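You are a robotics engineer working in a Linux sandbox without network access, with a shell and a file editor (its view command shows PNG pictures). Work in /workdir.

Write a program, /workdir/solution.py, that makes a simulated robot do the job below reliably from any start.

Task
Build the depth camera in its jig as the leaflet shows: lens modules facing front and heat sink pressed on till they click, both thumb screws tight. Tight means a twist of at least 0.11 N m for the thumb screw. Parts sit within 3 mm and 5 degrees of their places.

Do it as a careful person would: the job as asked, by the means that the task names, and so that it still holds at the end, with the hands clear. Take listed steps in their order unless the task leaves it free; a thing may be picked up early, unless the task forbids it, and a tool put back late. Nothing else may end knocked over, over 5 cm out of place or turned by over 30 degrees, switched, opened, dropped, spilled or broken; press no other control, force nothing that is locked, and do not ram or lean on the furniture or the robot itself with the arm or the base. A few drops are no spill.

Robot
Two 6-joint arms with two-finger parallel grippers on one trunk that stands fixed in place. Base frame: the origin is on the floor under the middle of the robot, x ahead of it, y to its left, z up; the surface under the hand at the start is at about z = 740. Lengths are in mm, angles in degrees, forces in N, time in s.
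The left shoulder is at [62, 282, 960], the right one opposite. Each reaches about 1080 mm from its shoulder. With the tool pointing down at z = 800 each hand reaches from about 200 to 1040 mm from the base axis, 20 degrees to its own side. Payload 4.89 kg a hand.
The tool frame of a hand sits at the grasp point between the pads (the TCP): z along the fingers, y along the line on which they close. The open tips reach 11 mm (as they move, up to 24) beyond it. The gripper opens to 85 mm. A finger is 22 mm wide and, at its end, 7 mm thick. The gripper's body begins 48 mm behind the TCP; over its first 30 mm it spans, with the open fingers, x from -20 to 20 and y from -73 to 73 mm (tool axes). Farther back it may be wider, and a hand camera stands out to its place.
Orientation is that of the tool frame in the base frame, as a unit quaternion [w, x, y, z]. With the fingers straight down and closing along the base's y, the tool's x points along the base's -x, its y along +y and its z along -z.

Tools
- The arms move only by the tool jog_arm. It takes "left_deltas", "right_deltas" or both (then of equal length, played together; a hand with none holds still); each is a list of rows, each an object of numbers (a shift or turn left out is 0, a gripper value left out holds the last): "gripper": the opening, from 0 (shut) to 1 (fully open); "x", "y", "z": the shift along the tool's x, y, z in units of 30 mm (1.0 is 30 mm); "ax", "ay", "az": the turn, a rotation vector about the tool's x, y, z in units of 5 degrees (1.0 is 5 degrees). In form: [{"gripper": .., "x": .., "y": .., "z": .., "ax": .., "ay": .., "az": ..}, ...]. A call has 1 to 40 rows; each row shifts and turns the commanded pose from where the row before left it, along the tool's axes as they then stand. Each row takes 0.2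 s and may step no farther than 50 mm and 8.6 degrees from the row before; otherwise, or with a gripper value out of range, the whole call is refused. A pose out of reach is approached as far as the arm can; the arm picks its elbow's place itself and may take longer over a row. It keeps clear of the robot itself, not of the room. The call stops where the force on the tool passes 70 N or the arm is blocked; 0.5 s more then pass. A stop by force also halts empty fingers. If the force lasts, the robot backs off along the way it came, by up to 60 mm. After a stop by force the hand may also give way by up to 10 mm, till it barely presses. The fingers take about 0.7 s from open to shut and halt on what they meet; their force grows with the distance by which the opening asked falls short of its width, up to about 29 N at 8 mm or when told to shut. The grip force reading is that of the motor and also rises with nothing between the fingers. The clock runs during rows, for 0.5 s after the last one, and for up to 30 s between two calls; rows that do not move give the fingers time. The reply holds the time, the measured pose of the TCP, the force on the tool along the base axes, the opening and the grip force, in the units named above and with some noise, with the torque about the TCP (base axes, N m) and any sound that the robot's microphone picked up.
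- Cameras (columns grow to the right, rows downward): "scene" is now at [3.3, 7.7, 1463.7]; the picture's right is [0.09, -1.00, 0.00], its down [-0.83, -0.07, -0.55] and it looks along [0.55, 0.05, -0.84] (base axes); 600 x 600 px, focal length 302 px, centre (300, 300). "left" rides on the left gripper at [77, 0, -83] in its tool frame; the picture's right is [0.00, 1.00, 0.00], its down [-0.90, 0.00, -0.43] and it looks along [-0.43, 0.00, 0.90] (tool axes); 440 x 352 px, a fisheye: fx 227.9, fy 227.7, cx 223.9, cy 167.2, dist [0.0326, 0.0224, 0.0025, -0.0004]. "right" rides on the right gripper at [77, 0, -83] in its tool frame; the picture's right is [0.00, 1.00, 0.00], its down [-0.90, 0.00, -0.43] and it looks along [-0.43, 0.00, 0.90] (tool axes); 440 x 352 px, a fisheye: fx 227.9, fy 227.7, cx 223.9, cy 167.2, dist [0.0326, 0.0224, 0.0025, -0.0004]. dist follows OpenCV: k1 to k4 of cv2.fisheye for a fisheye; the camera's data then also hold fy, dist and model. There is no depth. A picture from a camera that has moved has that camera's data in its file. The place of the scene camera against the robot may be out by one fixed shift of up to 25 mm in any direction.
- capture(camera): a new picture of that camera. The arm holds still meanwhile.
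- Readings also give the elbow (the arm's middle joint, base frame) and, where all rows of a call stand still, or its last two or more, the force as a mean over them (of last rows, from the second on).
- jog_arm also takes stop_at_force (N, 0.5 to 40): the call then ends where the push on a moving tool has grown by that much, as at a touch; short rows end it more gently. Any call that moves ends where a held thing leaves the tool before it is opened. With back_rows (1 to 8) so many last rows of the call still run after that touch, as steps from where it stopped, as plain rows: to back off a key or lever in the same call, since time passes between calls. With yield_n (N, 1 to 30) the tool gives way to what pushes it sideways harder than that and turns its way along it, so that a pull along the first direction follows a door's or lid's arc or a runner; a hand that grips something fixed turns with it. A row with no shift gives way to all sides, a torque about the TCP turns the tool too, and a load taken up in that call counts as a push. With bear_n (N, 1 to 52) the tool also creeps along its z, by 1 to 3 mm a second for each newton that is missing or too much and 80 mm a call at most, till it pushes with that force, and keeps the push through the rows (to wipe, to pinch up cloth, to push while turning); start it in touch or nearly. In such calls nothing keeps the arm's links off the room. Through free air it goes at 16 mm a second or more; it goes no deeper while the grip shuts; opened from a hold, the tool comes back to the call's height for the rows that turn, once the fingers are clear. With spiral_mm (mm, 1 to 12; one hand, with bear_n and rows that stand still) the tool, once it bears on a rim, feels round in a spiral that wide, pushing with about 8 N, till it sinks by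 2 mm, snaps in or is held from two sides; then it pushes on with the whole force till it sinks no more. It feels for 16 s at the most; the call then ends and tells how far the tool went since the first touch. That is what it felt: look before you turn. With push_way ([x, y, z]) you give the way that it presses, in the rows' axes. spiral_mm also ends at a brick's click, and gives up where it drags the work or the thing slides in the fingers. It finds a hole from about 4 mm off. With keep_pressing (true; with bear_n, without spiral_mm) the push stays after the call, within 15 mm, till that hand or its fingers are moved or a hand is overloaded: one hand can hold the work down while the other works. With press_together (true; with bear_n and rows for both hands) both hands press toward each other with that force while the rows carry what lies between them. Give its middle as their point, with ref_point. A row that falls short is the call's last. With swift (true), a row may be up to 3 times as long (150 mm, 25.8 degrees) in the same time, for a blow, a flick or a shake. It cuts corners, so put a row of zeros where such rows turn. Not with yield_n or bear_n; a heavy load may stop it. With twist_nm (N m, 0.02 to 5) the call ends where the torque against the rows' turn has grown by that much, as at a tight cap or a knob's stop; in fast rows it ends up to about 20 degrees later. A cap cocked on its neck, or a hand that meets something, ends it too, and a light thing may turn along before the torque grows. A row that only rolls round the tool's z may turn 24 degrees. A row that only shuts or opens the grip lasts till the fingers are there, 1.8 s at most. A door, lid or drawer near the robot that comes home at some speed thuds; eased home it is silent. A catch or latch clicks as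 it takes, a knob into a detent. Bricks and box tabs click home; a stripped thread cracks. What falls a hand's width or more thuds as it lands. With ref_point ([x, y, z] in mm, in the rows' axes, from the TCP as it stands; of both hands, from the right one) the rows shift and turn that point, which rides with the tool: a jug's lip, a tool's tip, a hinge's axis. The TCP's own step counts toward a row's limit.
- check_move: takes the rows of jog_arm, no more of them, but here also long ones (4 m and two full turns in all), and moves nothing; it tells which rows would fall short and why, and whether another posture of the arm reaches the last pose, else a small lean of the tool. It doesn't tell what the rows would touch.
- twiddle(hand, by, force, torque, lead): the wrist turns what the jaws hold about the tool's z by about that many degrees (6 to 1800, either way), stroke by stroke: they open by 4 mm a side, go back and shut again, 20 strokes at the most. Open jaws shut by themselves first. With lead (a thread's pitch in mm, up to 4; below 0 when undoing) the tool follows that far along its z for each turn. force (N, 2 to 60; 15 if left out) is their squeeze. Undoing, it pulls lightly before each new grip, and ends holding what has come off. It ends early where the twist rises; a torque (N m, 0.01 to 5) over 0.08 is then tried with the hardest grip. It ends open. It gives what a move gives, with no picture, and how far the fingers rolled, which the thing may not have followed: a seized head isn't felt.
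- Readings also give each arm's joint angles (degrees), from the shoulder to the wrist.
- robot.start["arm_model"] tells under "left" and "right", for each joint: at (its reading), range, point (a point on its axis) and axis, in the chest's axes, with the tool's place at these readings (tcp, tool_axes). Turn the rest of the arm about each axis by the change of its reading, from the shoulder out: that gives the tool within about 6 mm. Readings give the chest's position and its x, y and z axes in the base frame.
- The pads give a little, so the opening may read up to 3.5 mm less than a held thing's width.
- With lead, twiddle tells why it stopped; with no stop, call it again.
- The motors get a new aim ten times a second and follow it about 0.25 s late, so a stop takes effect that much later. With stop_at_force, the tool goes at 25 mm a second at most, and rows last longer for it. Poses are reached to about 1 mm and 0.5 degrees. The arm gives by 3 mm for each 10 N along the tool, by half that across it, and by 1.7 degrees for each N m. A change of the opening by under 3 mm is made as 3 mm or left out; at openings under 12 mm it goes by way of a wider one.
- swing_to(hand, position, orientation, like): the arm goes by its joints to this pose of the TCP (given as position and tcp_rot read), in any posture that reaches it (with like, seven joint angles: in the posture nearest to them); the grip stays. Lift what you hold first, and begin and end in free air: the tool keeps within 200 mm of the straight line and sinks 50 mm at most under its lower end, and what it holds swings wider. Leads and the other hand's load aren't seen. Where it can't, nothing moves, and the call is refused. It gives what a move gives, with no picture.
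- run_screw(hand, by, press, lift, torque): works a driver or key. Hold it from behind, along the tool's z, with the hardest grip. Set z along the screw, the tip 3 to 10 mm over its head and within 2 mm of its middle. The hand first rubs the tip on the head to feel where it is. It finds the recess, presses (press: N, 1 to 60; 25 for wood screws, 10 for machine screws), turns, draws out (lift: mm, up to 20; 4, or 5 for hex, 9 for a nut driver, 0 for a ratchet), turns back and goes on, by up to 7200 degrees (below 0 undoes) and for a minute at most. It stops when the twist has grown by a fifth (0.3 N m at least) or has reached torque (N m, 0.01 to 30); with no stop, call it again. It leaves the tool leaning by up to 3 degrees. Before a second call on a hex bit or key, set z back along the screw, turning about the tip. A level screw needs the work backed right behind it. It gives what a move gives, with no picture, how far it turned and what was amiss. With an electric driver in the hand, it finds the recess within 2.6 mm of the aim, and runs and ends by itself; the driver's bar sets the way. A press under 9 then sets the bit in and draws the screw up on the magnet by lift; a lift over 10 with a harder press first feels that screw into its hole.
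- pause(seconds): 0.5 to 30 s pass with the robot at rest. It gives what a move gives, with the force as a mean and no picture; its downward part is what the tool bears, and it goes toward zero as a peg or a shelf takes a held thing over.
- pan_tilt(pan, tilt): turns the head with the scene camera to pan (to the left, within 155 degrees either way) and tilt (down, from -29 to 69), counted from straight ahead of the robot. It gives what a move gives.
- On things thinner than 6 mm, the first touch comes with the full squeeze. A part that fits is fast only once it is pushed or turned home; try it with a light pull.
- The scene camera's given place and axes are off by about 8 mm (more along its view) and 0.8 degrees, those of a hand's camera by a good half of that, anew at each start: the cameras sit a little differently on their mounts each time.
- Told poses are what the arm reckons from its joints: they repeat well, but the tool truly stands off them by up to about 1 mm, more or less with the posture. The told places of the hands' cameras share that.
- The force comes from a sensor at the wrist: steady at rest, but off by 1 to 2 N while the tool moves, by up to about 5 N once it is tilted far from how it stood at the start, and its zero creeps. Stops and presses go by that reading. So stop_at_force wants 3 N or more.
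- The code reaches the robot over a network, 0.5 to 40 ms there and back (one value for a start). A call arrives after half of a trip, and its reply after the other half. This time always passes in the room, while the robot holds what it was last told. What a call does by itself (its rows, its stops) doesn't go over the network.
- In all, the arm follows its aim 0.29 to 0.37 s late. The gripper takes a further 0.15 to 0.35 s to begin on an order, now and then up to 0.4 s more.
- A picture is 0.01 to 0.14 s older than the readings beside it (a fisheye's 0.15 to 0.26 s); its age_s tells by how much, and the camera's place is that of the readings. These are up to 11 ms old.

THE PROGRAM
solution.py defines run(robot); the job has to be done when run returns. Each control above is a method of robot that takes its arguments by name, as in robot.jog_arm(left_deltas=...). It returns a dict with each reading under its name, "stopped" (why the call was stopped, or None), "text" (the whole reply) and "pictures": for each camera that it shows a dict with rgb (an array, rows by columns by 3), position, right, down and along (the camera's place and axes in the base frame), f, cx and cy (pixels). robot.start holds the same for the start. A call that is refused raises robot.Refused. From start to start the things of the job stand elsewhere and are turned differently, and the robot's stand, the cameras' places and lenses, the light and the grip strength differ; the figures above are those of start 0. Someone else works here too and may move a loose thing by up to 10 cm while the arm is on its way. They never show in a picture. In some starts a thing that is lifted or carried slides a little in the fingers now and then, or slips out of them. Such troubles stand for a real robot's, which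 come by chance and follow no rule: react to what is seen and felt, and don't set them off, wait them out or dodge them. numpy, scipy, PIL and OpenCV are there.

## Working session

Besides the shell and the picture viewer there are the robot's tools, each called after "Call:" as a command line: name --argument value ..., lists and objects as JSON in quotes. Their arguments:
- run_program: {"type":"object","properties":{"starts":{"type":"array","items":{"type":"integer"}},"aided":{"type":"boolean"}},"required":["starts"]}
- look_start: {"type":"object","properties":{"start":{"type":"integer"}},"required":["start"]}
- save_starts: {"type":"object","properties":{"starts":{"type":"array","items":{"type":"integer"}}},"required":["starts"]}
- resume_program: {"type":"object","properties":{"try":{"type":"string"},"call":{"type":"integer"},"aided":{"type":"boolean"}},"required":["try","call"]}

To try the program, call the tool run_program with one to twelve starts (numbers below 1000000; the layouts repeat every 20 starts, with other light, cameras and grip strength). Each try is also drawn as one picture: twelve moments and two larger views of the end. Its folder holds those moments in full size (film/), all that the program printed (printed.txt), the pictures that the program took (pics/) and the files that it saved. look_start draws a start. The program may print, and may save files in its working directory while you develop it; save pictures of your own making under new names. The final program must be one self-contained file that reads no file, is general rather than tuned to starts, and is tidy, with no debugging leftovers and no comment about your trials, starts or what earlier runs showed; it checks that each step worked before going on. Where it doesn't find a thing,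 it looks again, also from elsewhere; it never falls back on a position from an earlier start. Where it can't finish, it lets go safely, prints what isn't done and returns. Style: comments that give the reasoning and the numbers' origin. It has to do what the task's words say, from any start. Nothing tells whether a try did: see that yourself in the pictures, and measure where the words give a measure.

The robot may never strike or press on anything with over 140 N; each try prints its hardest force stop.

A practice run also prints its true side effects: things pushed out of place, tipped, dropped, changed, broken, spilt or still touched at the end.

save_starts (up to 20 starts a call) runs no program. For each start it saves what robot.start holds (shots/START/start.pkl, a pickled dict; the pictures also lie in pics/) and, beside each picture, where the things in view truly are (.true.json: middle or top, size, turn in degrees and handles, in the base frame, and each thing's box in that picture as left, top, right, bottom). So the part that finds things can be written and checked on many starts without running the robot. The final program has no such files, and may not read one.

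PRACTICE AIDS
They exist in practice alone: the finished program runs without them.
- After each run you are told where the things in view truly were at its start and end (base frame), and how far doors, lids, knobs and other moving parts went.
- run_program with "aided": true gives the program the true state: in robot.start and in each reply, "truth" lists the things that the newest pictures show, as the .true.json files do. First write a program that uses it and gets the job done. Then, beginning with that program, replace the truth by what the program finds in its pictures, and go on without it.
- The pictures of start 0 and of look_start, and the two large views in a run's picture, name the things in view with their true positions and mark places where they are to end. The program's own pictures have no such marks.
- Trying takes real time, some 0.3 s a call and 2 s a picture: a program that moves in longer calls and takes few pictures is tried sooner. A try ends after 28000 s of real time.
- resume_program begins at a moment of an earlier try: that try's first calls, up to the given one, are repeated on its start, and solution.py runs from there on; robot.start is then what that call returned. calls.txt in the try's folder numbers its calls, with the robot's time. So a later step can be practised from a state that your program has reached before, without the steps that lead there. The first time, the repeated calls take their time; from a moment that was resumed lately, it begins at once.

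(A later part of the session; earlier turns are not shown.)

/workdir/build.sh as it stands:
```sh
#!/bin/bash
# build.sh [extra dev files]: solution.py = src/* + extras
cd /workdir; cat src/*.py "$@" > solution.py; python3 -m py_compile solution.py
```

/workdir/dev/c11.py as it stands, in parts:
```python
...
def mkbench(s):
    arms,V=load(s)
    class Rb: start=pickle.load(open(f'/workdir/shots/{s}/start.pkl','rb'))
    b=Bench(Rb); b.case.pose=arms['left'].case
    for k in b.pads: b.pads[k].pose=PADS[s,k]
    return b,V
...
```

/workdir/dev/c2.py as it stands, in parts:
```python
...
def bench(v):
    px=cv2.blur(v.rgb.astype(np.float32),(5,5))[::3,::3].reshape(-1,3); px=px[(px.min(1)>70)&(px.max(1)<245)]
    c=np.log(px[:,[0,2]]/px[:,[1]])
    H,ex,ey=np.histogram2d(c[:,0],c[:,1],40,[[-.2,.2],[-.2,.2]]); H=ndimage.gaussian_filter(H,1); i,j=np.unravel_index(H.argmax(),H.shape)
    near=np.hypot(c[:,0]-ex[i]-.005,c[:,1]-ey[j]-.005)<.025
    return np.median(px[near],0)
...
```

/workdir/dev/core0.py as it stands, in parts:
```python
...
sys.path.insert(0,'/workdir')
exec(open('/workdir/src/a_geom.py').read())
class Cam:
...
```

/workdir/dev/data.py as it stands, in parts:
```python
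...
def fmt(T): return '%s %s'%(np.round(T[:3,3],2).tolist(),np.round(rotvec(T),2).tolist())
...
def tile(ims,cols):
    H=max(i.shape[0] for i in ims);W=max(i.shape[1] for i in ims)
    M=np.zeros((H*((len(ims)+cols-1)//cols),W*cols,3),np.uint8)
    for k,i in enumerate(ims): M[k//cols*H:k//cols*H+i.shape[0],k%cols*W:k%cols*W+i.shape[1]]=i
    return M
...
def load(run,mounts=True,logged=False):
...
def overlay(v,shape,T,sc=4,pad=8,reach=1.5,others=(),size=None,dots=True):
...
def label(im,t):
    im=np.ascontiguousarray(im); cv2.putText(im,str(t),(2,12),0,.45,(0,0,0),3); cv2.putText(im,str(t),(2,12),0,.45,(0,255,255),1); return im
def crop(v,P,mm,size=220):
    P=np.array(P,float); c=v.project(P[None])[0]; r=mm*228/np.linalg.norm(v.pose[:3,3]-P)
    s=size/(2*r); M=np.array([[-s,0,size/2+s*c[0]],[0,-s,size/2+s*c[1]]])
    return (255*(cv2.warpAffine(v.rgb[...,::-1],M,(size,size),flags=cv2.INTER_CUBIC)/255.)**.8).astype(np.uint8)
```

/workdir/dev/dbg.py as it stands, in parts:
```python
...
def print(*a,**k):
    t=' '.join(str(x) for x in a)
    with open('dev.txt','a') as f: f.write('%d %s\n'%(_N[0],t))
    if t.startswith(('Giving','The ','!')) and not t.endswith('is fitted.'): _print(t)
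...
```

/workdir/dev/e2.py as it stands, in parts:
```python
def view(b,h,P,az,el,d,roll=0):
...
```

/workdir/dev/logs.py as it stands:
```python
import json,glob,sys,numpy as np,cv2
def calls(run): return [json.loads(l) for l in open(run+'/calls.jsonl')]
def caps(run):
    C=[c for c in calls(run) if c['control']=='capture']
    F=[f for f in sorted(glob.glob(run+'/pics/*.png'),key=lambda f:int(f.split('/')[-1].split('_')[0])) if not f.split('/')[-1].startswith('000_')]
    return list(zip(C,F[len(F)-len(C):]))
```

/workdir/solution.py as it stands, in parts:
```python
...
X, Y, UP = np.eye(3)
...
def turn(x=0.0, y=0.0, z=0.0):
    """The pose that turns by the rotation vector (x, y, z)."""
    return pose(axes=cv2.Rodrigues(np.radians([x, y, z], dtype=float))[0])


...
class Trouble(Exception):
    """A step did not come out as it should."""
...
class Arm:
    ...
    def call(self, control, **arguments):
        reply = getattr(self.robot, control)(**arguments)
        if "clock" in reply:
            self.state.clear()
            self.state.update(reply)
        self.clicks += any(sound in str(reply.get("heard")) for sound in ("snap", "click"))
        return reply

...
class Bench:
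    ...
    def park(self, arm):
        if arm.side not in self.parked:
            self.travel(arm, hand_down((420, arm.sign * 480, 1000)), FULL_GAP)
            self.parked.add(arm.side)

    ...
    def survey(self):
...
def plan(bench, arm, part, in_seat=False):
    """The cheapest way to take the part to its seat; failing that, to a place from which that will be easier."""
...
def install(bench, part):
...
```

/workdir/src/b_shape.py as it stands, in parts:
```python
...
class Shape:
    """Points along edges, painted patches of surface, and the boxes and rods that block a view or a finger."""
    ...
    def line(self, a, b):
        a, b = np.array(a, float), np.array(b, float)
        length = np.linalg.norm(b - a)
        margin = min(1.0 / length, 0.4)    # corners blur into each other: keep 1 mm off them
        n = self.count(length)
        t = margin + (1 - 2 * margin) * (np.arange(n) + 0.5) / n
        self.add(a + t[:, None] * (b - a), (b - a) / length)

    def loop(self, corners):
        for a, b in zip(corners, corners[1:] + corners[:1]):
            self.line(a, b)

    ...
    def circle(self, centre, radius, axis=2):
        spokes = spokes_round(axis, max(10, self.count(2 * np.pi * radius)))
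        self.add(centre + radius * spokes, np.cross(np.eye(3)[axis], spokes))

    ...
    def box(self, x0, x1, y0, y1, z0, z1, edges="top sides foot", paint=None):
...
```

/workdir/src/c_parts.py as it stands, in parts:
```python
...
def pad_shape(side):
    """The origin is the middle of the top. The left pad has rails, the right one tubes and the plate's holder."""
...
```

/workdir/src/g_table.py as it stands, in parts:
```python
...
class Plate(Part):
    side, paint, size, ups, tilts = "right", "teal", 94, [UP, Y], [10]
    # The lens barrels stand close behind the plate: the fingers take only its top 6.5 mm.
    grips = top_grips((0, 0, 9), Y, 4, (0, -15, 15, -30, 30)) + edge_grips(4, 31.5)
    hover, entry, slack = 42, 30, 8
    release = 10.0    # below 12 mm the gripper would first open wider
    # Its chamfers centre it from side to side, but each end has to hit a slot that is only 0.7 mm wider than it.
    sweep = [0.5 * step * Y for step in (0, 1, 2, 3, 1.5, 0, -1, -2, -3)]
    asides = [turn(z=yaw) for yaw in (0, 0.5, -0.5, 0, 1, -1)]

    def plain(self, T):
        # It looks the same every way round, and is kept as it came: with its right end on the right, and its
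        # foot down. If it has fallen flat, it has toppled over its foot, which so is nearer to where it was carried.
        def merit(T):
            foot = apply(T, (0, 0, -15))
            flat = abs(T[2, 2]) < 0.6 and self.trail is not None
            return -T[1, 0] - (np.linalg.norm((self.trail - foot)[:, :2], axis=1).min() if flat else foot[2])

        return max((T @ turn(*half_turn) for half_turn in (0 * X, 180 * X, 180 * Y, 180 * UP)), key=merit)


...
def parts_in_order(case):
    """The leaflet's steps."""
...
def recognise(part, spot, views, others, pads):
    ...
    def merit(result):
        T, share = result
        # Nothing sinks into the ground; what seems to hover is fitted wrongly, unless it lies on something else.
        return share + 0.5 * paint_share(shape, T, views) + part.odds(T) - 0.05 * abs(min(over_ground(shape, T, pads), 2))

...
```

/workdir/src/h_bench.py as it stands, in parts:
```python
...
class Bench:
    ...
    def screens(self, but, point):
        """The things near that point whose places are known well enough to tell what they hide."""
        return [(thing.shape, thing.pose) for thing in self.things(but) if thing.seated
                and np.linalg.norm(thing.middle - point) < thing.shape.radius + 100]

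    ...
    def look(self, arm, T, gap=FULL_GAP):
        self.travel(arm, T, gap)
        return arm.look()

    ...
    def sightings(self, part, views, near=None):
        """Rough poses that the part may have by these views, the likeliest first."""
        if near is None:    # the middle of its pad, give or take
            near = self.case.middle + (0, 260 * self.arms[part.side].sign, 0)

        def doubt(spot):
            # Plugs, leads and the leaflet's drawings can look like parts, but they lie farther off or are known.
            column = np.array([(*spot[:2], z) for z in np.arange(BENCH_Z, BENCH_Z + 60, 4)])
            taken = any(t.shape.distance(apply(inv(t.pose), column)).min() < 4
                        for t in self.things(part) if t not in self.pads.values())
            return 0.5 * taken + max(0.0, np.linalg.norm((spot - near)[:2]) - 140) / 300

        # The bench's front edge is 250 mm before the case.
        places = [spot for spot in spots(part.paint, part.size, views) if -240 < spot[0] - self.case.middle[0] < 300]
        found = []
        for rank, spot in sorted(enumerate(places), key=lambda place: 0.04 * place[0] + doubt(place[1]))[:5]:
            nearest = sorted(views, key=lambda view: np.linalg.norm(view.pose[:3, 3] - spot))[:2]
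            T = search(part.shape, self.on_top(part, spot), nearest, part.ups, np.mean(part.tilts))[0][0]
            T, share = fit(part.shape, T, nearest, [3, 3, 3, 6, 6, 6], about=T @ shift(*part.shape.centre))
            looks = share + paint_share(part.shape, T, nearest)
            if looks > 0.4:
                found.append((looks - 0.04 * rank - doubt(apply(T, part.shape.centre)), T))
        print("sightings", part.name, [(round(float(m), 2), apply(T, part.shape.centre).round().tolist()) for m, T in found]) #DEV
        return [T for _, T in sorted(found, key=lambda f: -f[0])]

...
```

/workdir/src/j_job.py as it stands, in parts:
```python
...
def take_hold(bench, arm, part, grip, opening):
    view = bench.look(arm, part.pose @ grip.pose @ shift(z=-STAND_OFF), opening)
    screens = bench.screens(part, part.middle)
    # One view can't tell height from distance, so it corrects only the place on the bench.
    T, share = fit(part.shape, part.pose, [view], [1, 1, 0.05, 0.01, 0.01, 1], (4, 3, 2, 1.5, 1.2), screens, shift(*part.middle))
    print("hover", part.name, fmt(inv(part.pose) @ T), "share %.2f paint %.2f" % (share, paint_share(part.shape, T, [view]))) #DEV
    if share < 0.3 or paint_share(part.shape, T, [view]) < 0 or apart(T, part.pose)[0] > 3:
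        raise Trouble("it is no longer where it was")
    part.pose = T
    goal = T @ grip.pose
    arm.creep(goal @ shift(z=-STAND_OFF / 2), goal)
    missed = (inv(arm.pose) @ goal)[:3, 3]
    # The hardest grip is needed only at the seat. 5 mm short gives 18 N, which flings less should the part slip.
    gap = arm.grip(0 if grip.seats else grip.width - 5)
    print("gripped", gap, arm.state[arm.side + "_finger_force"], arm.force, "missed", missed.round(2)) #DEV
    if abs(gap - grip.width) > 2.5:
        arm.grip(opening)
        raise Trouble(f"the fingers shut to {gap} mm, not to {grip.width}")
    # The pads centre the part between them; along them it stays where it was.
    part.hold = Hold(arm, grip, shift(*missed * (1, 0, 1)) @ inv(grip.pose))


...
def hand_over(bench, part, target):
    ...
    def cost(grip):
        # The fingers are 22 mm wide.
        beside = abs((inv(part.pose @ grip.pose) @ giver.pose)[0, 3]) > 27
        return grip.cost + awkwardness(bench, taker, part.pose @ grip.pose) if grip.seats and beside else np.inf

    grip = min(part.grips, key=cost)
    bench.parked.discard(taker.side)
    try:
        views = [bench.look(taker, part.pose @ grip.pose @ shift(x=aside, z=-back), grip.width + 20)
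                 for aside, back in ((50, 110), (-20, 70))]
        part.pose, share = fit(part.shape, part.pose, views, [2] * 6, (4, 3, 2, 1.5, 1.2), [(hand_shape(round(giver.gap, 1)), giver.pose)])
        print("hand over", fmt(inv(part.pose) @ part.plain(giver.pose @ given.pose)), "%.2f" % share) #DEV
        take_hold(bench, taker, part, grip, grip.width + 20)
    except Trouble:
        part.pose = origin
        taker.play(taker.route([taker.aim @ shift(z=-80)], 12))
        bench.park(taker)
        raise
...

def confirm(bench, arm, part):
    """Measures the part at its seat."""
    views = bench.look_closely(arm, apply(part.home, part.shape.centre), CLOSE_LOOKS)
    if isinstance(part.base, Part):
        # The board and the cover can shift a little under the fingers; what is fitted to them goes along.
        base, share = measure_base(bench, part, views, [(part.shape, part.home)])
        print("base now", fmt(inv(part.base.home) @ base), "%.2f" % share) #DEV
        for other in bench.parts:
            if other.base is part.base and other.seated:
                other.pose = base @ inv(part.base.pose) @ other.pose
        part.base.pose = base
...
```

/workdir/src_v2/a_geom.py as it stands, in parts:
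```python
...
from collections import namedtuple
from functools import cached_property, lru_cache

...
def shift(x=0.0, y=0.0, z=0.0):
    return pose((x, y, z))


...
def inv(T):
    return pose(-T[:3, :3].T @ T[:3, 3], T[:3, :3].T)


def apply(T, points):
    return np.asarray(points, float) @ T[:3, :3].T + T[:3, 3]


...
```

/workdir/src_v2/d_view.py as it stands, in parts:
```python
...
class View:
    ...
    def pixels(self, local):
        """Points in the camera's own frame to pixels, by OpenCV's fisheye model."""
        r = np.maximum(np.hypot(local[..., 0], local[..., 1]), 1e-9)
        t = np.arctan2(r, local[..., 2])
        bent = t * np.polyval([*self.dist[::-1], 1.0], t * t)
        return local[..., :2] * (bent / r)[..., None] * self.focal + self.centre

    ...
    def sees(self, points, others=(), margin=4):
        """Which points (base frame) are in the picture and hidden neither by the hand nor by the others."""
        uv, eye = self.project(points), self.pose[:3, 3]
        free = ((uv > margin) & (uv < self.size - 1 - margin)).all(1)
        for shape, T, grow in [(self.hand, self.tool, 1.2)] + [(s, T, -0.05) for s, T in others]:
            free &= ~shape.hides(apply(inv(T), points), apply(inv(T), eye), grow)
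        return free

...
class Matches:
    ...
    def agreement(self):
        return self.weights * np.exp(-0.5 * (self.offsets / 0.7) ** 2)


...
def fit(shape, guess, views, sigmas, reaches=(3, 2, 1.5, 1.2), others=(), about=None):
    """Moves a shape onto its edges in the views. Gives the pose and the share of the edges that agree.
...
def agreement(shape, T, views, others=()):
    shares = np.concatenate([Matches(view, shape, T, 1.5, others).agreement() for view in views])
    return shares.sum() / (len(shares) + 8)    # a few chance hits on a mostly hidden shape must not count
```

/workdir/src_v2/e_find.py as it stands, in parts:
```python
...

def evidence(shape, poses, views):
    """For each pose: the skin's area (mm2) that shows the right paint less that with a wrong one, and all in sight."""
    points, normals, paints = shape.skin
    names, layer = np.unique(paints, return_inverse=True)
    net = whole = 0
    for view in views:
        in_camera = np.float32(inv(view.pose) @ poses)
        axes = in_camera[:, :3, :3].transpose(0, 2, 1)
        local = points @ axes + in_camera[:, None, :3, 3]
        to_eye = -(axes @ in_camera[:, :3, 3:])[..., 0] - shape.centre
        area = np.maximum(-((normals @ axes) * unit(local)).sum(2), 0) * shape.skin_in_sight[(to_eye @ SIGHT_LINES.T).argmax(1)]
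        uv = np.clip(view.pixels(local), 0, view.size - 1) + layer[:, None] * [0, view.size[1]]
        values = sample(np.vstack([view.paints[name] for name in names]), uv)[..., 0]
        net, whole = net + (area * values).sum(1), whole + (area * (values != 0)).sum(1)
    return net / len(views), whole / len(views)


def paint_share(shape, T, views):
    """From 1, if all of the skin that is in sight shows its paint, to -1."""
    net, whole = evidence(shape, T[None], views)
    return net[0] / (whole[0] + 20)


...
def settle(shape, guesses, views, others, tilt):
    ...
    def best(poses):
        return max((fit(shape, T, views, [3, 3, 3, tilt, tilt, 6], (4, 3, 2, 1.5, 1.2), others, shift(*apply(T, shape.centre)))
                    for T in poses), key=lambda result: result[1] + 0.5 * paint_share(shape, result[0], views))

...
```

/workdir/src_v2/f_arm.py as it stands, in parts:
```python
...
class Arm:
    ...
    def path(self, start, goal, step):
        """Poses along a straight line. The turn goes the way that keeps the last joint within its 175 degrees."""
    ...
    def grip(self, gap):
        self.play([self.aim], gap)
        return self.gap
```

```bash
cd /workdir && python3 - <<'EOF'
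import json,glob
for f in sorted(glob.glob('runs/016_start*/calls.jsonl')):
    C=[json.loads(l) for l in open(f)]
    for i,c in enumerate(C):
        if c.get('stopped') and 'left the tool' in c['stopped']:
            s=c['side']; print(f[5:16],i+1,'gap before',C[i-1]['gap'],'after',c['gap'],c[s+'_finger_force'],'next',C[i+1]['gap'],c.get('heard'))
EOF
python3 - <<'EOF'
def sub(f,a,b,n=1):
    s=open(f).read(); assert a in s,(f,a); open(f,'w').write(s.replace(a,b,n))
f='/workdir/src/j_job.py'
sub(f,'''        confirm(bench, arm, part)
        return True
''','''        with suppress(Trouble):
            confirm(bench, arm, part)
            return True
        in_seat = False
''')
sub(f,'''        views = [bench.look(taker, part.pose @ grip.pose @ shift(x=aside, z=-back), grip.width + 20)
                 for aside, back in ((50, 110), (-20, 70))]''','''        # Straight behind the grip the camera sees the plate edge on, so the first look is from farther out.
        views = [bench.look(taker, shift(y=out * taker.sign) @ part.pose @ grip.pose @ shift(x=along, z=-70), grip.width + 20)
                 for out, along in ((80, 40), (0, -20))]''')
sub('/workdir/src/a_geom.py','from functools','from contextlib import suppress\nfrom functools')
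EOF
for r in plate; do bash dev/c8.sh $r; done
```

```text
016_start40 212 gap before 4.0 after 0.0 31.5 next 10.1 None
016_start42 444 gap before 4.0 after 0.0 30.7 next 0.0 None
016_start42 504 gap before 4.0 after 0.0 26.6 next 0.0 None
016_start42 635 gap before 18.4 after 0.0 27.4 next 10.0 None
016_start42 651 gap before 17.6 after 0.0 30.4 next 10.0 None
016_start45 44 gap before 12.1 after 0.0 25.8 next 5.9 None
016_start45 493 gap before 17.7 after 0.0 26.1 next 5.9 None
016_start45 527 gap before 17.1 after 0.0 25.3 next 5.9 None
016_start47 142 gap before 21.5 after 0.0 22.9 next 6.1 None
016_start47 293 gap before 18.0 after 0.0 25.3 next 6.1 None
016_start47 315 gap before 18.0 after 0.0 24.9 next 6.1 None
016_start49 160 gap before 21.6 after 0.0 23.3 next 5.9 None
016_start51 142 gap before 21.5 after 0.0 31.5 next 6.1 None
016_start51 177 gap before 21.5 after 0.0 33.0 next 6.1 None
016_start51 220 gap before 21.5 after 0.0 34.0 next 6.1 None
1 face plate   d [ 0.3 -0.2 -0.7] yaw 0.0 tilt 0.0/0 z 760.3 sure 0.00 2.6s
2 face plate   d [ 3.1 -1.  -0.6] yaw -0.1 tilt 9.4/0 z 760.4 sure 0.47 2.7s
7 face plate   d [ 0.2 -0.5 -0.7] yaw -0.2 tilt 0.0/0 z 760.3 sure 0.00 2.6s
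10 face plate   d [ 3.8  1.  -1.8] yaw 0.4 tilt 10.7/0 z 759.2 sure 0.50 2.7s
11 face plate   d [ 0.7  0.7 -0.7] yaw -0.4 tilt 0.0/0 z 760.3 sure 0.00 2.6s
12 face plate   d [ 2.1  0.9 -0.3] yaw 0.2 tilt 8.3/0 z 760.7 sure 0.53 2.6s
14 face plate   d [ 0.2  0.5 -0.7] yaw 0.1 tilt 0.0/0 z 760.3 sure 0.00 2.6s
18 face plate   d [ 0.   0.7 -0.7] yaw 0.4 tilt 0.0/0 z 760.3 sure 0.00 2.5s
face plate 20 [ 0.2   0.1  -0.7   0.1   0.    0.57  2.6 ] [0.45 0.6  0.   0.38 0.   0.16 0.  ]
```

```bash
cd /workdir && cat > dev/p1.py <<'EOF'
exec(open('/workdir/dev/data.py').read())
PADS=pickle.load(open('dev/pads.pkl','rb')); PADS={k:shift(z=745-T[2,3])@T for k,T in PADS.items()}; PS={k:pad_shape(k) for k in('left','right')}
R={}
for k in('range(0,10)','range(10,20)'): R.update(pickle.load(open('/tmp/R8_%s.pkl'%k,'rb')))
p=parts_in_order(None)[5]; ims=[]
for s in (1,2,10):
    arms,V=load(s); oth=[(PS[a],PADS[s,a]) for a in PS]
    (k,T),=[(k,T) for k,T in R.items() if k[0]==s]
    vs=[v for v in V if v.tag==k[2]]
    print(s,[round(float(paint_share(p.shape,T,[v])),2) for v in vs],fmt(inv(PADS[s,'right'])@T))
    for v in vs:
        ims.append(overlay(v,p.shape,T,size=400,others=oth))
cv2.imwrite('v/a.png',tile(ims,3))
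EOF
python3 dev/p1.py
```

```text
1 [0.15, 0.21, 0.21] [-30.71, -75.02, 15.24] [0.02, -0.06, 0.18]
2 [0.6, 0.9, 0.51] [-29.75, -72.11, 15.41] [9.36, -0.05, -0.14]
10 [0.54, 0.93, 0.55] [-30.41, -70.93, 14.23] [10.7, 0.2, 0.11]
```

View /workdir/v/a.png

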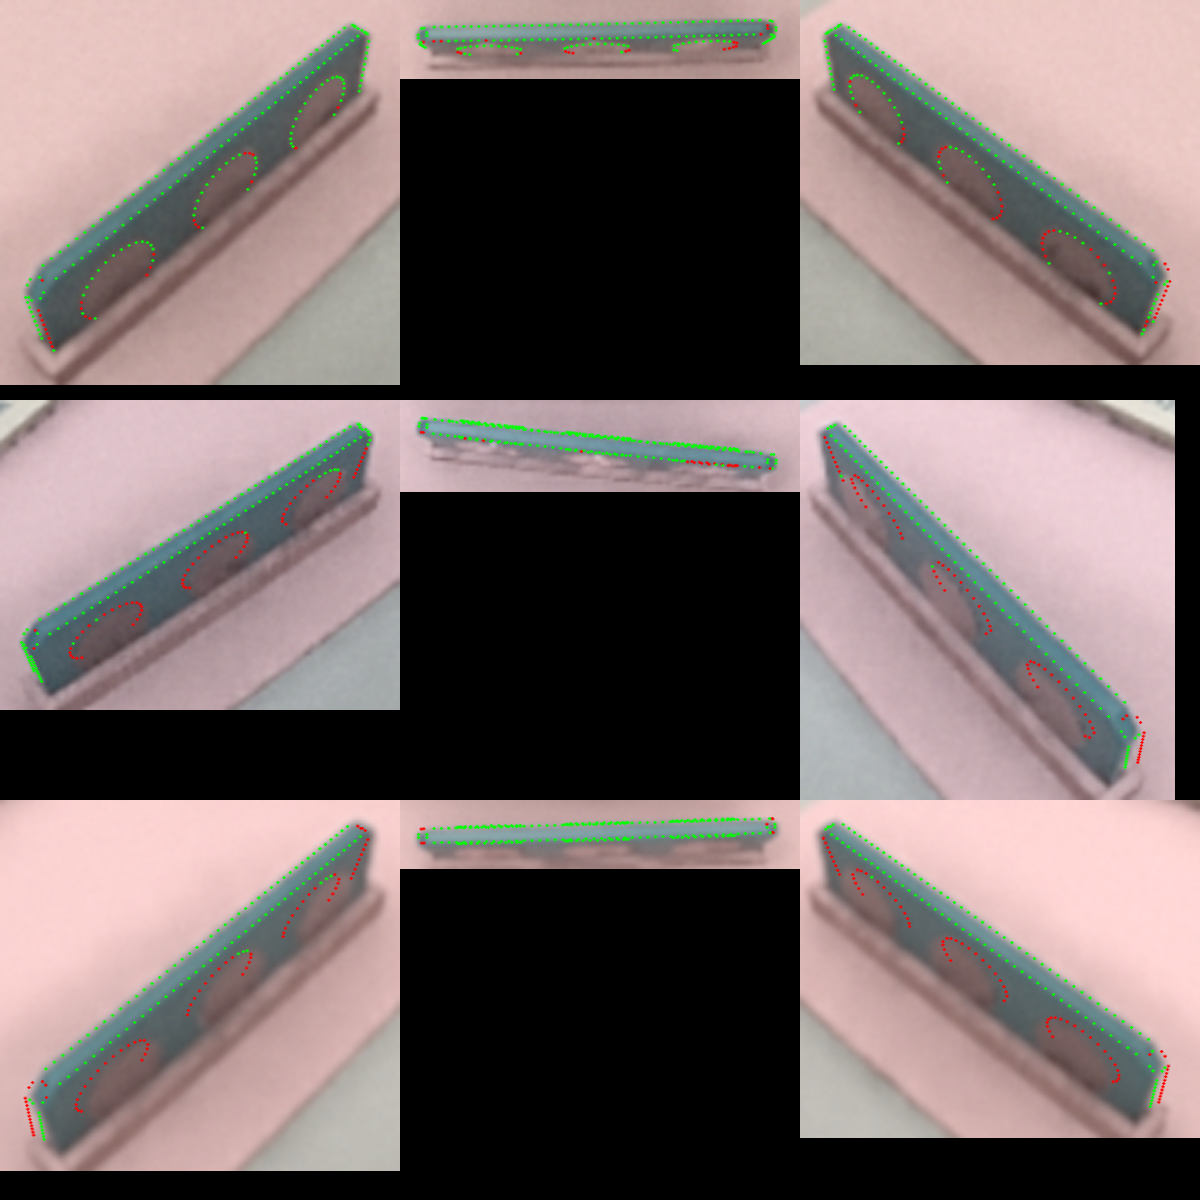

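```bash
cd /workdir && python3 - <<'EOF'
def sub(f,a,b,n=1):
    s=open(f).read(); assert a in s,(f,a); open(f,'w').write(s.replace(a,b,n))
f='src/e_find.py'
sub(f,'def evidence(shape, poses, views):','def evidence(shape, poses, views, others=()):')
sub(f,'''        uv = np.clip(view.pixels(local)''','''        if others:
            area *= [view.sees(apply(T, points), others) for T in poses]
        uv = np.clip(view.pixels(local)''')
sub(f,'def paint_share(shape, T, views):','def paint_share(shape, T, views, others=()):')
sub(f,'evidence(shape, T[None], views)','evidence(shape, T[None], views, others)')
sub(f,'paint_share(shape, result[0], views))','paint_share(shape, result[0], views, others))')
sub('src/g_table.py','paint_share(shape, T, views)','paint_share(shape, T, views, others)',2)
sub('src/j_job.py','paint_share(part.shape, T, [view]) < 0','paint_share(part.shape, T, [view], screens) < 0')
sub('src/j_job.py','(share, paint_share(part.shape, T, [view]))) #DEV','(share, paint_share(part.shape, T, [view], screens))) #DEV')
f='src/h_bench.py'
sub(f,'''            T, share = fit(part.shape, T, nearest, [3, 3, 3, 6, 6, 6], about=T @ shift(*part.shape.centre))
            looks = share + paint_share(part.shape, T, nearest)
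''','''            screens = self.screens(part, spot)
            T, share = fit(part.shape, T, nearest, [3, 3, 3, 6, 6, 6], others=screens, about=T @ shift(*part.shape.centre))
            looks = share + paint_share(part.shape, T, nearest, screens)
''')
EOF
time bash dev/c8.sh ""; cat dev/c11.py; head -30 dev/c12.py
```

```text
0 left thumb s d [ 1.1  1.5 -2.1] yaw 80.1 tilt 90.0/0 z 754.0 sure 0.00 6.0s
5 red lens mod d [ 0.7 -0.4  0. ] yaw -179.8 tilt 90.0/90 z 749.0 sure 0.63 6.1s
9 face plate   d [ 1.9 -0.5 -0.5] yaw 0.4 tilt 8.4/0 z 760.5 sure 0.50 2.6s
13 blue lens mo d [-0.3 -0.8  0.5] yaw -0.4 tilt 0.0/0 z 745.0 sure 0.00 6.3s
13 left thumb s d [0.6 0.1 0. ] yaw 92.3 tilt 86.0/90 z 753.9 sure 0.62 6.2s
15 left thumb s d [ 0.3 -0.1 -0.4] yaw -172.0 tilt 0.0/0 z 753.4 sure 0.44 5.8s
circuit boar 20 [0.1  0.2  0.2  0.2  0.   0.72 2.8 ] [0.52 0.75 0.45 0.38 0.3  0.05 0.15]
lens 59 [0.2  0.1  0.5  0.2  0.   0.73 6.2 ] [0.9  0.6  0.   0.3  0.   0.05 0.15]
heat sink 20 [ 0.2   0.05 -0.1   0.3   0.    0.79  2.7 ] [0.52 0.6  0.   0.3  0.   0.03 0.3 ]
face plate 20 [ 0.2   0.1  -0.7   0.05  0.    0.62  2.65] [0.38 0.68 0.   0.38 0.   0.08 0.08]
cover 20 [ 0.05 -0.2  -0.7   0.2   0.    0.78  3.  ] [0.52 0.45 0.   0.23 0.   0.03 0.15]
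left thumb s 40 [ 0.1  -0.1   0.    0.    0.    0.62  6.1 ] [0.52 0.3  0.6  0.   0.   0.07 0.3 ]
# offline: survey sightings + plans
exec(open('/workdir/dev/data.py').read())
PADS=pickle.load(open('dev/pads.pkl','rb')); PADS={k:shift(z=745-T[2,3])@T for k,T in PADS.items()}
TRUE={Board:'circuit board',Lens:'lens module',Sink:'heat sink',Plate:'face plate',Cover:'camera cover',Screw:'thumb screw'}
def mkbench(s):
    arms,V=load(s)
    class Rb: start=pickle.load(open(f'/workdir/shots/{s}/start.pkl','rb'))
    b=Bench(Rb); b.case.pose=arms['left'].case
    for k in b.pads: b.pads[k].pose=PADS[s,k]
    return b,V
if __name__=='__main__' and sys.argv[0].endswith('c11.py'):
  _p=print
  for s in eval(sys.argv[1]):
    b,V=mkbench(s); views=[v for v in V if v.tag=='survey']; t0=time.time()
    for part in sorted(b.parts,key=lambda p:isinstance(p,Sink)):
        L=[]; print=lambda *a:L.append(a); S=b.sightings(part,views); print=_p
        part.pose=S[0] if S else None
        tr=np.array([t['centre'] for t in true(views,TRUE[type(part)])])
        d=[np.linalg.norm(tr-apply(T,part.shape.centre),axis=1).min() for T in S]
        ms=sorted([m for m,_ in L[0][2]],reverse=True)
        if not d or d[0]>13 or (len(ms)>1 and ms[0]-ms[1]<.25 and d[1:2]>[20]): print(s,part.name,np.round(d),L[0][2])
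    print(s,'%.0fs'%(time.time()-t0),flush=True)
# true vs false close-view scores
exec(open('/workdir/dev/c11.py').read())
for s in eval(sys.argv[1]):
    b,V=mkbench(s); pads=[p.pose for p in b.pads.values()]
    tags=sorted({v.tag for v in V if v.tag.startswith('close:')})
    for part in (b.parts[0],b.parts[2],b.parts[4],b.parts[5],b.parts[6],b.parts[7]):
        tr=np.array([t['centre'] for t in true(V,TRUE[type(part)])]); C=[]
        for tag in tags:
            vs=[v for v in V if v.tag==tag]; P=np.array(eval(tag.split(':')[2]))
            for k,sp in enumerate(spots(part.paint,part.size,vs)[:4]):
                d=np.linalg.norm((sp-P)[:2]); dt=np.linalg.norm((tr-sp)[:,:2],axis=1).min()
                if d<130 and dt>part.size*.6+15: C.append((k+d/100,False,sp,vs))
                if d<25 and dt<25: C.append((-1,True,sp,vs))
        C.sort(key=lambda c:c[0]); C=[c for c in C if c[1]][:2]+[c for c in C if not c[1]][:2]
        for _,ok,sp,vs in C:
            oth=b.screens(part,sp); T,_=recognise(part,b.on_top(part,sp),vs,oth,pads)
            ok=np.linalg.norm(tr-apply(T,part.shape.centre),axis=1).min()<6
            A=[agreement(part.shape,T,[v],oth) for v in vs]; Pn=[paint_share(part.shape,T,[v]) for v in vs]
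            print(s,type(part).__name__,int(ok),'%.2f %.2f %.2f %.2f'%(min(A),np.mean(A),min(Pn),np.mean(Pn)),np.round(apply(T,part.shape.centre)-b.case.pose[:3,3]),flush=True)
real	6m58.755s
user	13m47.261s
sys	0m1.187s
```

```bash
cd /workdir && export OMP_NUM_THREADS=1 && cat > dev/p2.py <<'EOF'
exec(open('/workdir/dev/data.py').read())
PADS=pickle.load(open('dev/pads.pkl','rb')); PADS={k:shift(z=745-T[2,3])@T for k,T in PADS.items()}; PS={k:pad_shape(k) for k in('left','right')}
R={}
for k in('range(0,10)','range(10,20)'): R.update(pickle.load(open('/tmp/R8_%s.pkl'%k,'rb')))
def mk(yw,r,hh=15.3,ends=True):
    s = Shape(2.0, 5.0)
    s.box(-47.4, 47.4, -1.85, 1.85, -hh+3.2, hh-3.2, "")
    s.box(-44.2, 44.2, -1.85, 1.85, -hh, hh, "", "teal")
    half = [(44.2, -hh), (47.4, -hh+3.2), (47.4, hh-3.2), (44.2, hh)]
    outline = half + [(-x, -z) for x, z in half]
    for face in (-1, 1):
        s.loop([(x, 1.85 * face, z) for x, z in outline])
        for x in (-30, 0, 30):
            if r: s.circle((x, yw * face, 0), r, axis=1)
    for x, z in outline:
        if ends: s.line((x, -1.85, z), (x, 1.85, z))
    return s
D=[]
for s in range(0,20,1):
    arms,V=load(s); oth=[(PS[a],PADS[s,a]) for a in PS]
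    (k,T),=[(k,T) for k,T in R.items() if k[0]==s and k[1]=='face plate']
    vs=[v for v in V if v.tag==k[2]]
    T=PADS[s,'right']@shift(-30,-75,15.5)
    D.append((s,vs,oth,T))
for args in ((2.3,9.4),(1.9,9.4),(1.9,9.),(1.9,9.8),(2.3,9.8),(2.3,9),(0,0)):
    sh=mk(*args); A=[]
    for s,vs,oth,T in D:
        F,a=max((fit(sh,T@shift(0,y,0),vs,[2,2,.5,.01,.01,2],others=oth) for y in(-1.5,0,1.5)),key=lambda r:r[1])
        A.append([agreement(sh,F,[v],oth) for v in vs]+list((inv(T)@F)[:3,3]))
    print(args,np.mean(A,0).round(2),np.min(A,0).round(2)[:3],np.std(A,0).round(2)[3:])
EOF
python3 dev/p2.py; python3 dev/c8.py '[9]' plate x
```

```text
(2.3, 9.4) [ 0.69  0.71  0.68  0.02  0.64 -0.26] [0.59 0.57 0.62] [0.71 0.94 0.33]
(1.9, 9.4) [ 0.67  0.65  0.67  0.02  0.48 -0.08] [0.58 0.57 0.61] [0.71 0.96 0.33]
(1.9, 9.0) [ 0.68  0.66  0.67  0.01  0.51 -0.11] [0.59 0.57 0.62] [0.7  0.95 0.34]
(1.9, 9.8) [ 0.66  0.64  0.66  0.02  0.49 -0.11] [0.59 0.57 0.61] [0.7  0.94 0.32]
(2.3, 9.8) [ 0.68  0.71  0.67  0.02  0.64 -0.3 ] [0.6  0.57 0.6 ] [0.74 0.94 0.31]
(2.3, 9) [ 0.68  0.72  0.68 -0.    0.67 -0.3 ] [0.57 0.56 0.62] [0.7  0.95 0.34]
(0, 0) [ 0.8   0.74  0.8   0.    0.71 -0.37] [0.56 0.54 0.68] [0.66 0.93 0.31]
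9 face plate   d [-0.4 -0.1 -0.7] yaw 0.5 tilt 0.0/0 z 760.3 sure 0.65 2.5s
     [(1.19, 0.8, 0, 0.0), (1.09, 0.73, 1, -0.4), (0.38, 0.4, 34, 2.0)]
```

```bash
cd /workdir && export OMP_NUM_THREADS=1 && python3 - <<'EOF'
def sub(f,a,b,n=1):
    s=open(f).read(); assert a in s,(f,a); open(f,'w').write(s.replace(a,b,n))
sub('src/g_table.py','"teal", 94, [UP, Y], [10]','"teal", 94, [UP, Y], [0, 10]')
EOF
cat > dev/drop.py <<'EOF'

# ---- dev only: forced drops
import traceback
_DR={}; _RNG=[None]; P_DROP={'face plate':.85}; P_ELSE=.45
_travel=Bench.travel; _follow=Arm.follow
def _travel2(self,arm,goal,gap=None,load=None):
    part=next((p for p in self.parts if p.hold and p.hold.arm is arm),None)
    if load is not None and part and part.name not in _DR and np.linalg.norm((goal-arm.aim)[:2,3])>60:
        _DR[part.name]=1
        arm.drop_next=_RNG[0].random()<P_DROP.get(part.name,P_ELSE)
    _travel(self,arm,goal,gap,load)
def _follow2(self,poses,gap=None,**o):
    if getattr(self,'drop_next',False):
        self.drop_next=False
        k=int(_RNG[0].integers(1,len(poses)+1)); poses=(poses+poses[-1:]*3)[:k+3]
        rows=self.rows(poses); rows[k-1]['gripper']=float((self.gap+10)/85)
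        self.call('jog_arm',**{self.side+'_deltas':rows[:40]}); self.aim=self.pose; self.grip(0)
        raise Trouble('DROP row %d'%k)
    _follow(self,poses,gap,**o)
Bench.travel=_travel2; Arm.follow=_follow2
def run(robot):
    _RNG[0]=np.random.default_rng(int(abs(robot.start['pictures']['scene']['rgb'].astype(float).sum()))%100000)
    bench=Bench(robot); bench.survey()
    for part in bench.parts:
        try: install(bench,part)
        except Exception as e:
            if isinstance(e,Trouble): print('! FAILED',e)
            else: print('! CRASH',traceback.format_exc()[-700:])
            if isinstance(part,(Board,Cover)): break
            for a in bench.arms.values(): a.aim=a.pose; a.grip(40)
            part.hold=None
    for arm in bench.arms.values(): bench.park(arm)
EOF
cat > dev/p3.py <<'EOF'
exec(open('/workdir/dev/c11.py').read())
Arm.reaches=lambda s,*g:True
b,V=mkbench(3); p=b.parts[5]
H=b.pads['right'].pose
for T in (H@shift(-30,-75,15.5),H@shift(-30,-40,1.85)@turn(x=90),H@shift(-30,-40,1.85)@turn(x=-90),H@shift(-30,-60,6)@turn(x=-75),H@shift(-30,-52,1.85)@turn(x=-90),H@shift(-30,-130,-3.1)@turn(z=60)@turn(x=90)):
    p.pose=T; t=time.time()
    try: pl=plan(b,b.arms['right'],p); print(pl.grip.cost,pl.purpose,fmt(pl.target),time.time()-t)
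    except Trouble as e: print(e)
EOF
python3 dev/p3.py; ./build.sh dev/dbg.py dev/drop.py; python3 -m pyflakes solution.py 2>&1 | head
```

```text
plan face plate cost 6 open 18 seat pick [413.61, -258.89, 793.92] [-129.72, 124.75, 0.06] lean 0 roll 88 end [489.28, -20.52, 803.09] [-127.34, 127.15, 0.06] lean 0 roll 60 room 16.5
0 seat [489.28, -20.48, 769.69] [0.05, 0.04, -89.92] 0.0790703296661377
plan face plate cost 70 open 45.5 hand over pick [447.41, -227.53, 768.99] [-129.72, 124.75, 0.06] lean 0 roll 84 end [485.08, -180.39, 828.0] [0.0, 166.3, 68.88] lean 45 roll -13 room -0.3
9.0 hand over [455.08, -164.78, 812.39] [-0.0, 68.88, 166.3] 0.14241862297058105
plan face plate cost 70 open 45.5 hand over pick [449.76, -287.48, 768.93] [-124.74, -129.71, -0.05] lean 0 roll -88 end [485.08, -180.39, 828.0] [0.0, 166.3, 68.88] lean 45 roll -13 room -0.3
9.0 hand over [455.08, -164.78, 812.39] [-45.0, -0.0, -0.0] 0.12734413146972656
the fingers can't get at the face plate
the fingers can't get at the face plate
plan face plate cost 69 open 45.5 hand over pick [332.11, -247.04, 764.03] [-174.7, 43.17, 0.03] lean 0 roll 144 end [485.08, -180.39, 828.0] [0.0, 166.3, 68.88] lean 45 roll -13 room 0.4
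9.0 hand over [455.08, -164.78, 812.39] [-0.0, 68.88, 166.3] 0.11657547950744629
python3.13: No module named pyflakes
```

```bash
cd /workdir && cat dev/r3.py; sed -n 205,232p runs/016_start40/calls.txt | cut -c1-110; python3 dev/r3.py 016_start40 219 227 538 -164 749 75 400
```

```text
exec(open('/workdir/dev/data.py').read())
# r3 run first last x y z mm : crops
run=sys.argv[1]; arms,V=load(run,logged=True); a,b=int(sys.argv[2]),int(sys.argv[3]); P=[float(x) for x in sys.argv[4:7]]; mm=float(sys.argv[7])
size=int(sys.argv[8]) if len(sys.argv)>8 else 320
ims=[label(crop(v,P,mm,size),v.name+' '+[s for s in v.stack if s not in('look','look_closely')][0]) for v in V if a<=int(v.name.split('_')[0])<=b and v.sees(np.array([P]),margin=-20)[0]|True and np.linalg.norm(v.tool[:3,3]-P)<200]
cv2.imwrite('v/a.png',tile(ims,min(len(ims),1280//size)))
205 328.4 s capture
206 331.8 s check_move
207 336.8 s jog_arm
208 336.8 s capture
209 339.9 s jog_arm
210 341.2 s jog_arm
211 343.0 s jog_arm
212 344.4 s jog_arm
213 345.7 s jog_arm
214 347.6 s jog_arm
215 351.3 s jog_arm
216 351.4 s capture
217 353.3 s jog_arm
218 353.3 s capture
219 353.6 s check_move
220 356.7 s jog_arm
221 356.7 s capture
222 356.7 s check_move
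223 359.6 s jog_arm
224 359.6 s capture
225 359.7 s check_move
226 362.6 s jog_arm
227 362.6 s capture
228 363.6 s check_move
229 364.9 s jog_arm
230 364.9 s capture
231 365.0 s check_move
232 367.9 s jog_armTraceback (most recent call last):
  File "/workdir/dev/r3.py", line 3, in <module>
    run=sys.argv[1]; arms,V=load(run,logged=True); a,b=int(sys.argv[2]),int(sys.argv[3]); P=[float(x) for x in sys.argv[4:7]]; mm=float(sys.argv[7])
                            ~~~~^^^^^^^^^^^^^^^^^
  File "<string>", line 20, in load
  File "/workdir/dev/logs.py", line 2, in calls
    def calls(run): return [json.loads(l) for l in open(run+'/calls.jsonl')]
                                                   ~~~~^^^^^^^^^^^^^^^^^^^^
FileNotFoundError: [Errno 2] No such file or directory: '016_start40/calls.jsonl'
```

View /workdir/v/a.png

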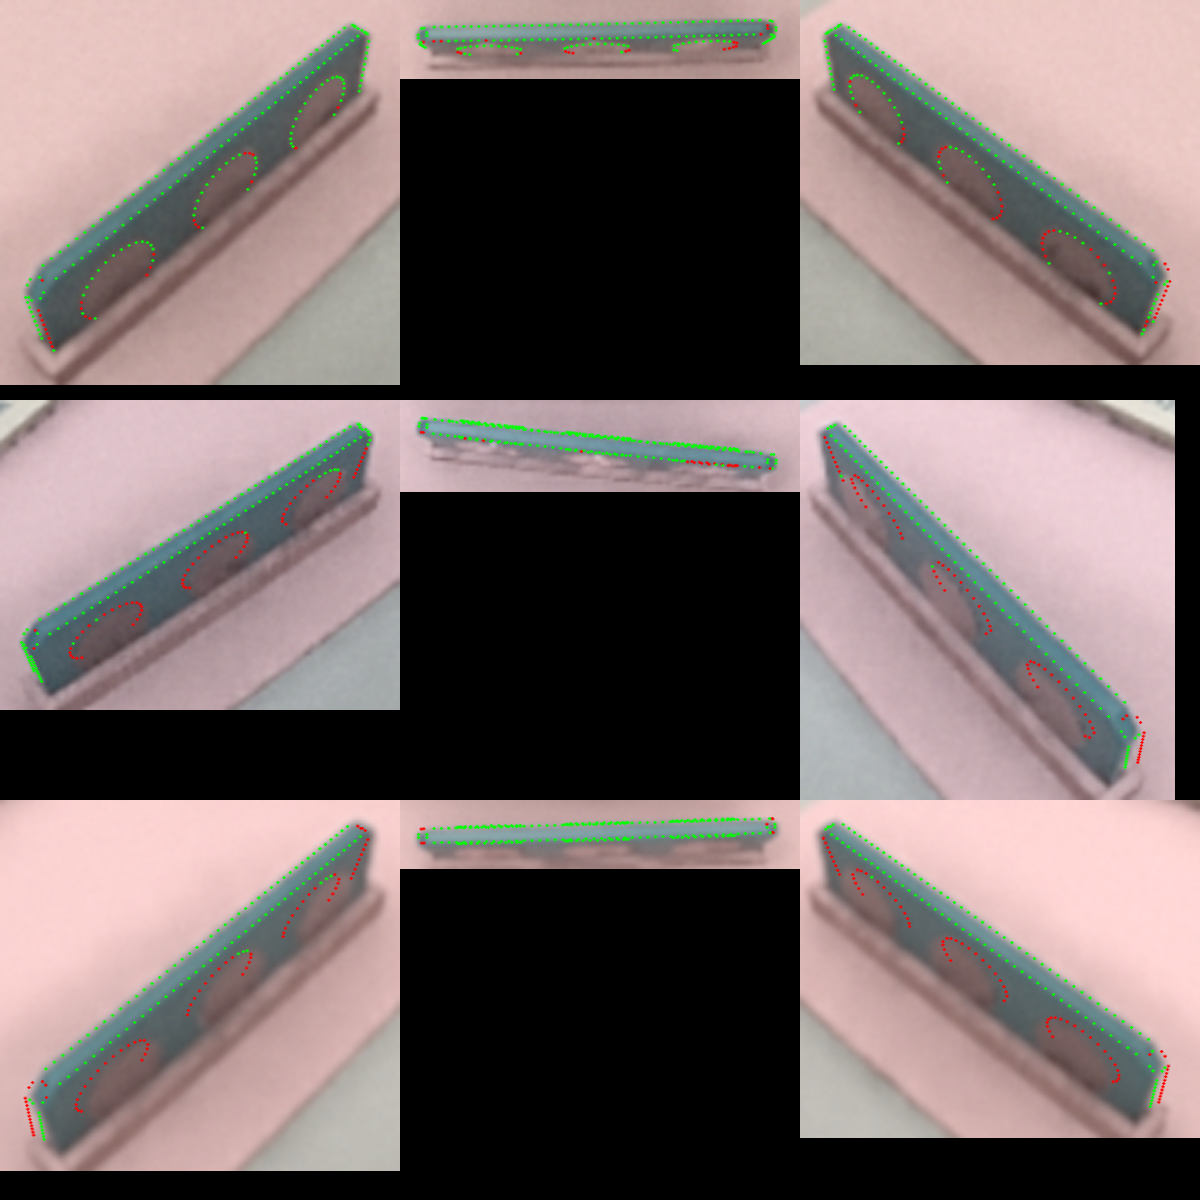

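```bash
cd /workdir && python3 dev/r3.py runs/016_start40 219 227 538 -164 749 75 330
```

```text
Traceback (most recent call last):
  File "/workdir/dev/r3.py", line 6, in <module>
    cv2.imwrite('v/a.png',tile(ims,min(len(ims),1280//size)))
                          ~~~~^^^^^^^^^^^^^^^^^^^^^^^^^^^^^^
  File "<string>", line 9, in tile
ValueError: max() iterable argument is empty
```

View /workdir/v/a.png

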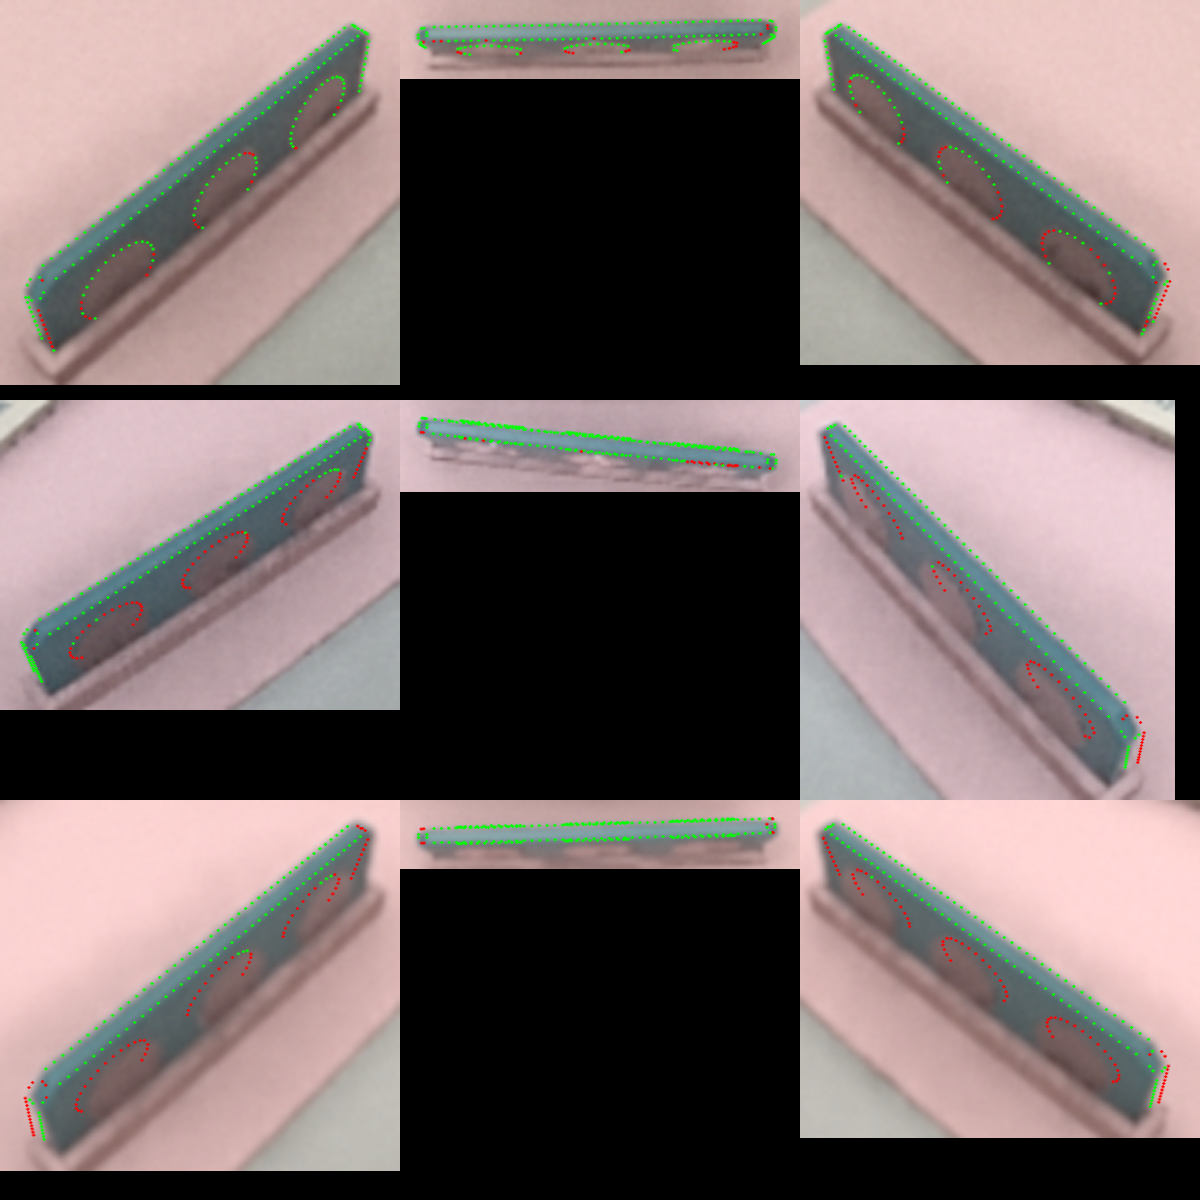

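```bash
cd /workdir && cat > dev/r3.py <<'EOF'
exec(open('/workdir/dev/data.py').read())
# r3 run first last x y z mm [size]: crops by call number
if os.path.exists('v/a.png'): os.remove('v/a.png')
run='runs/'+sys.argv[1].replace('runs/',''); arms,V=load(run,logged=True); a,b=int(sys.argv[2]),int(sys.argv[3]); P=[float(x) for x in sys.argv[4:7]]; mm=float(sys.argv[7])
size=int(sys.argv[8]) if len(sys.argv)>8 else 300
ims=[label(crop(v,P,mm,size),'%d '%v.call+[s for s in v.stack if s not in('look','look_closely','<listcomp>')][0]) for v in V if a<=v.call<=b and np.linalg.norm(v.tool[:3,3]-P)<260]
print(len(ims)); cv2.imwrite('v/a.png',tile(ims,min(len(ims),1280//size)))
EOF
python3 dev/r3.py 016_start40 219 227 538 -164 749 75 330
```

```text
3
```

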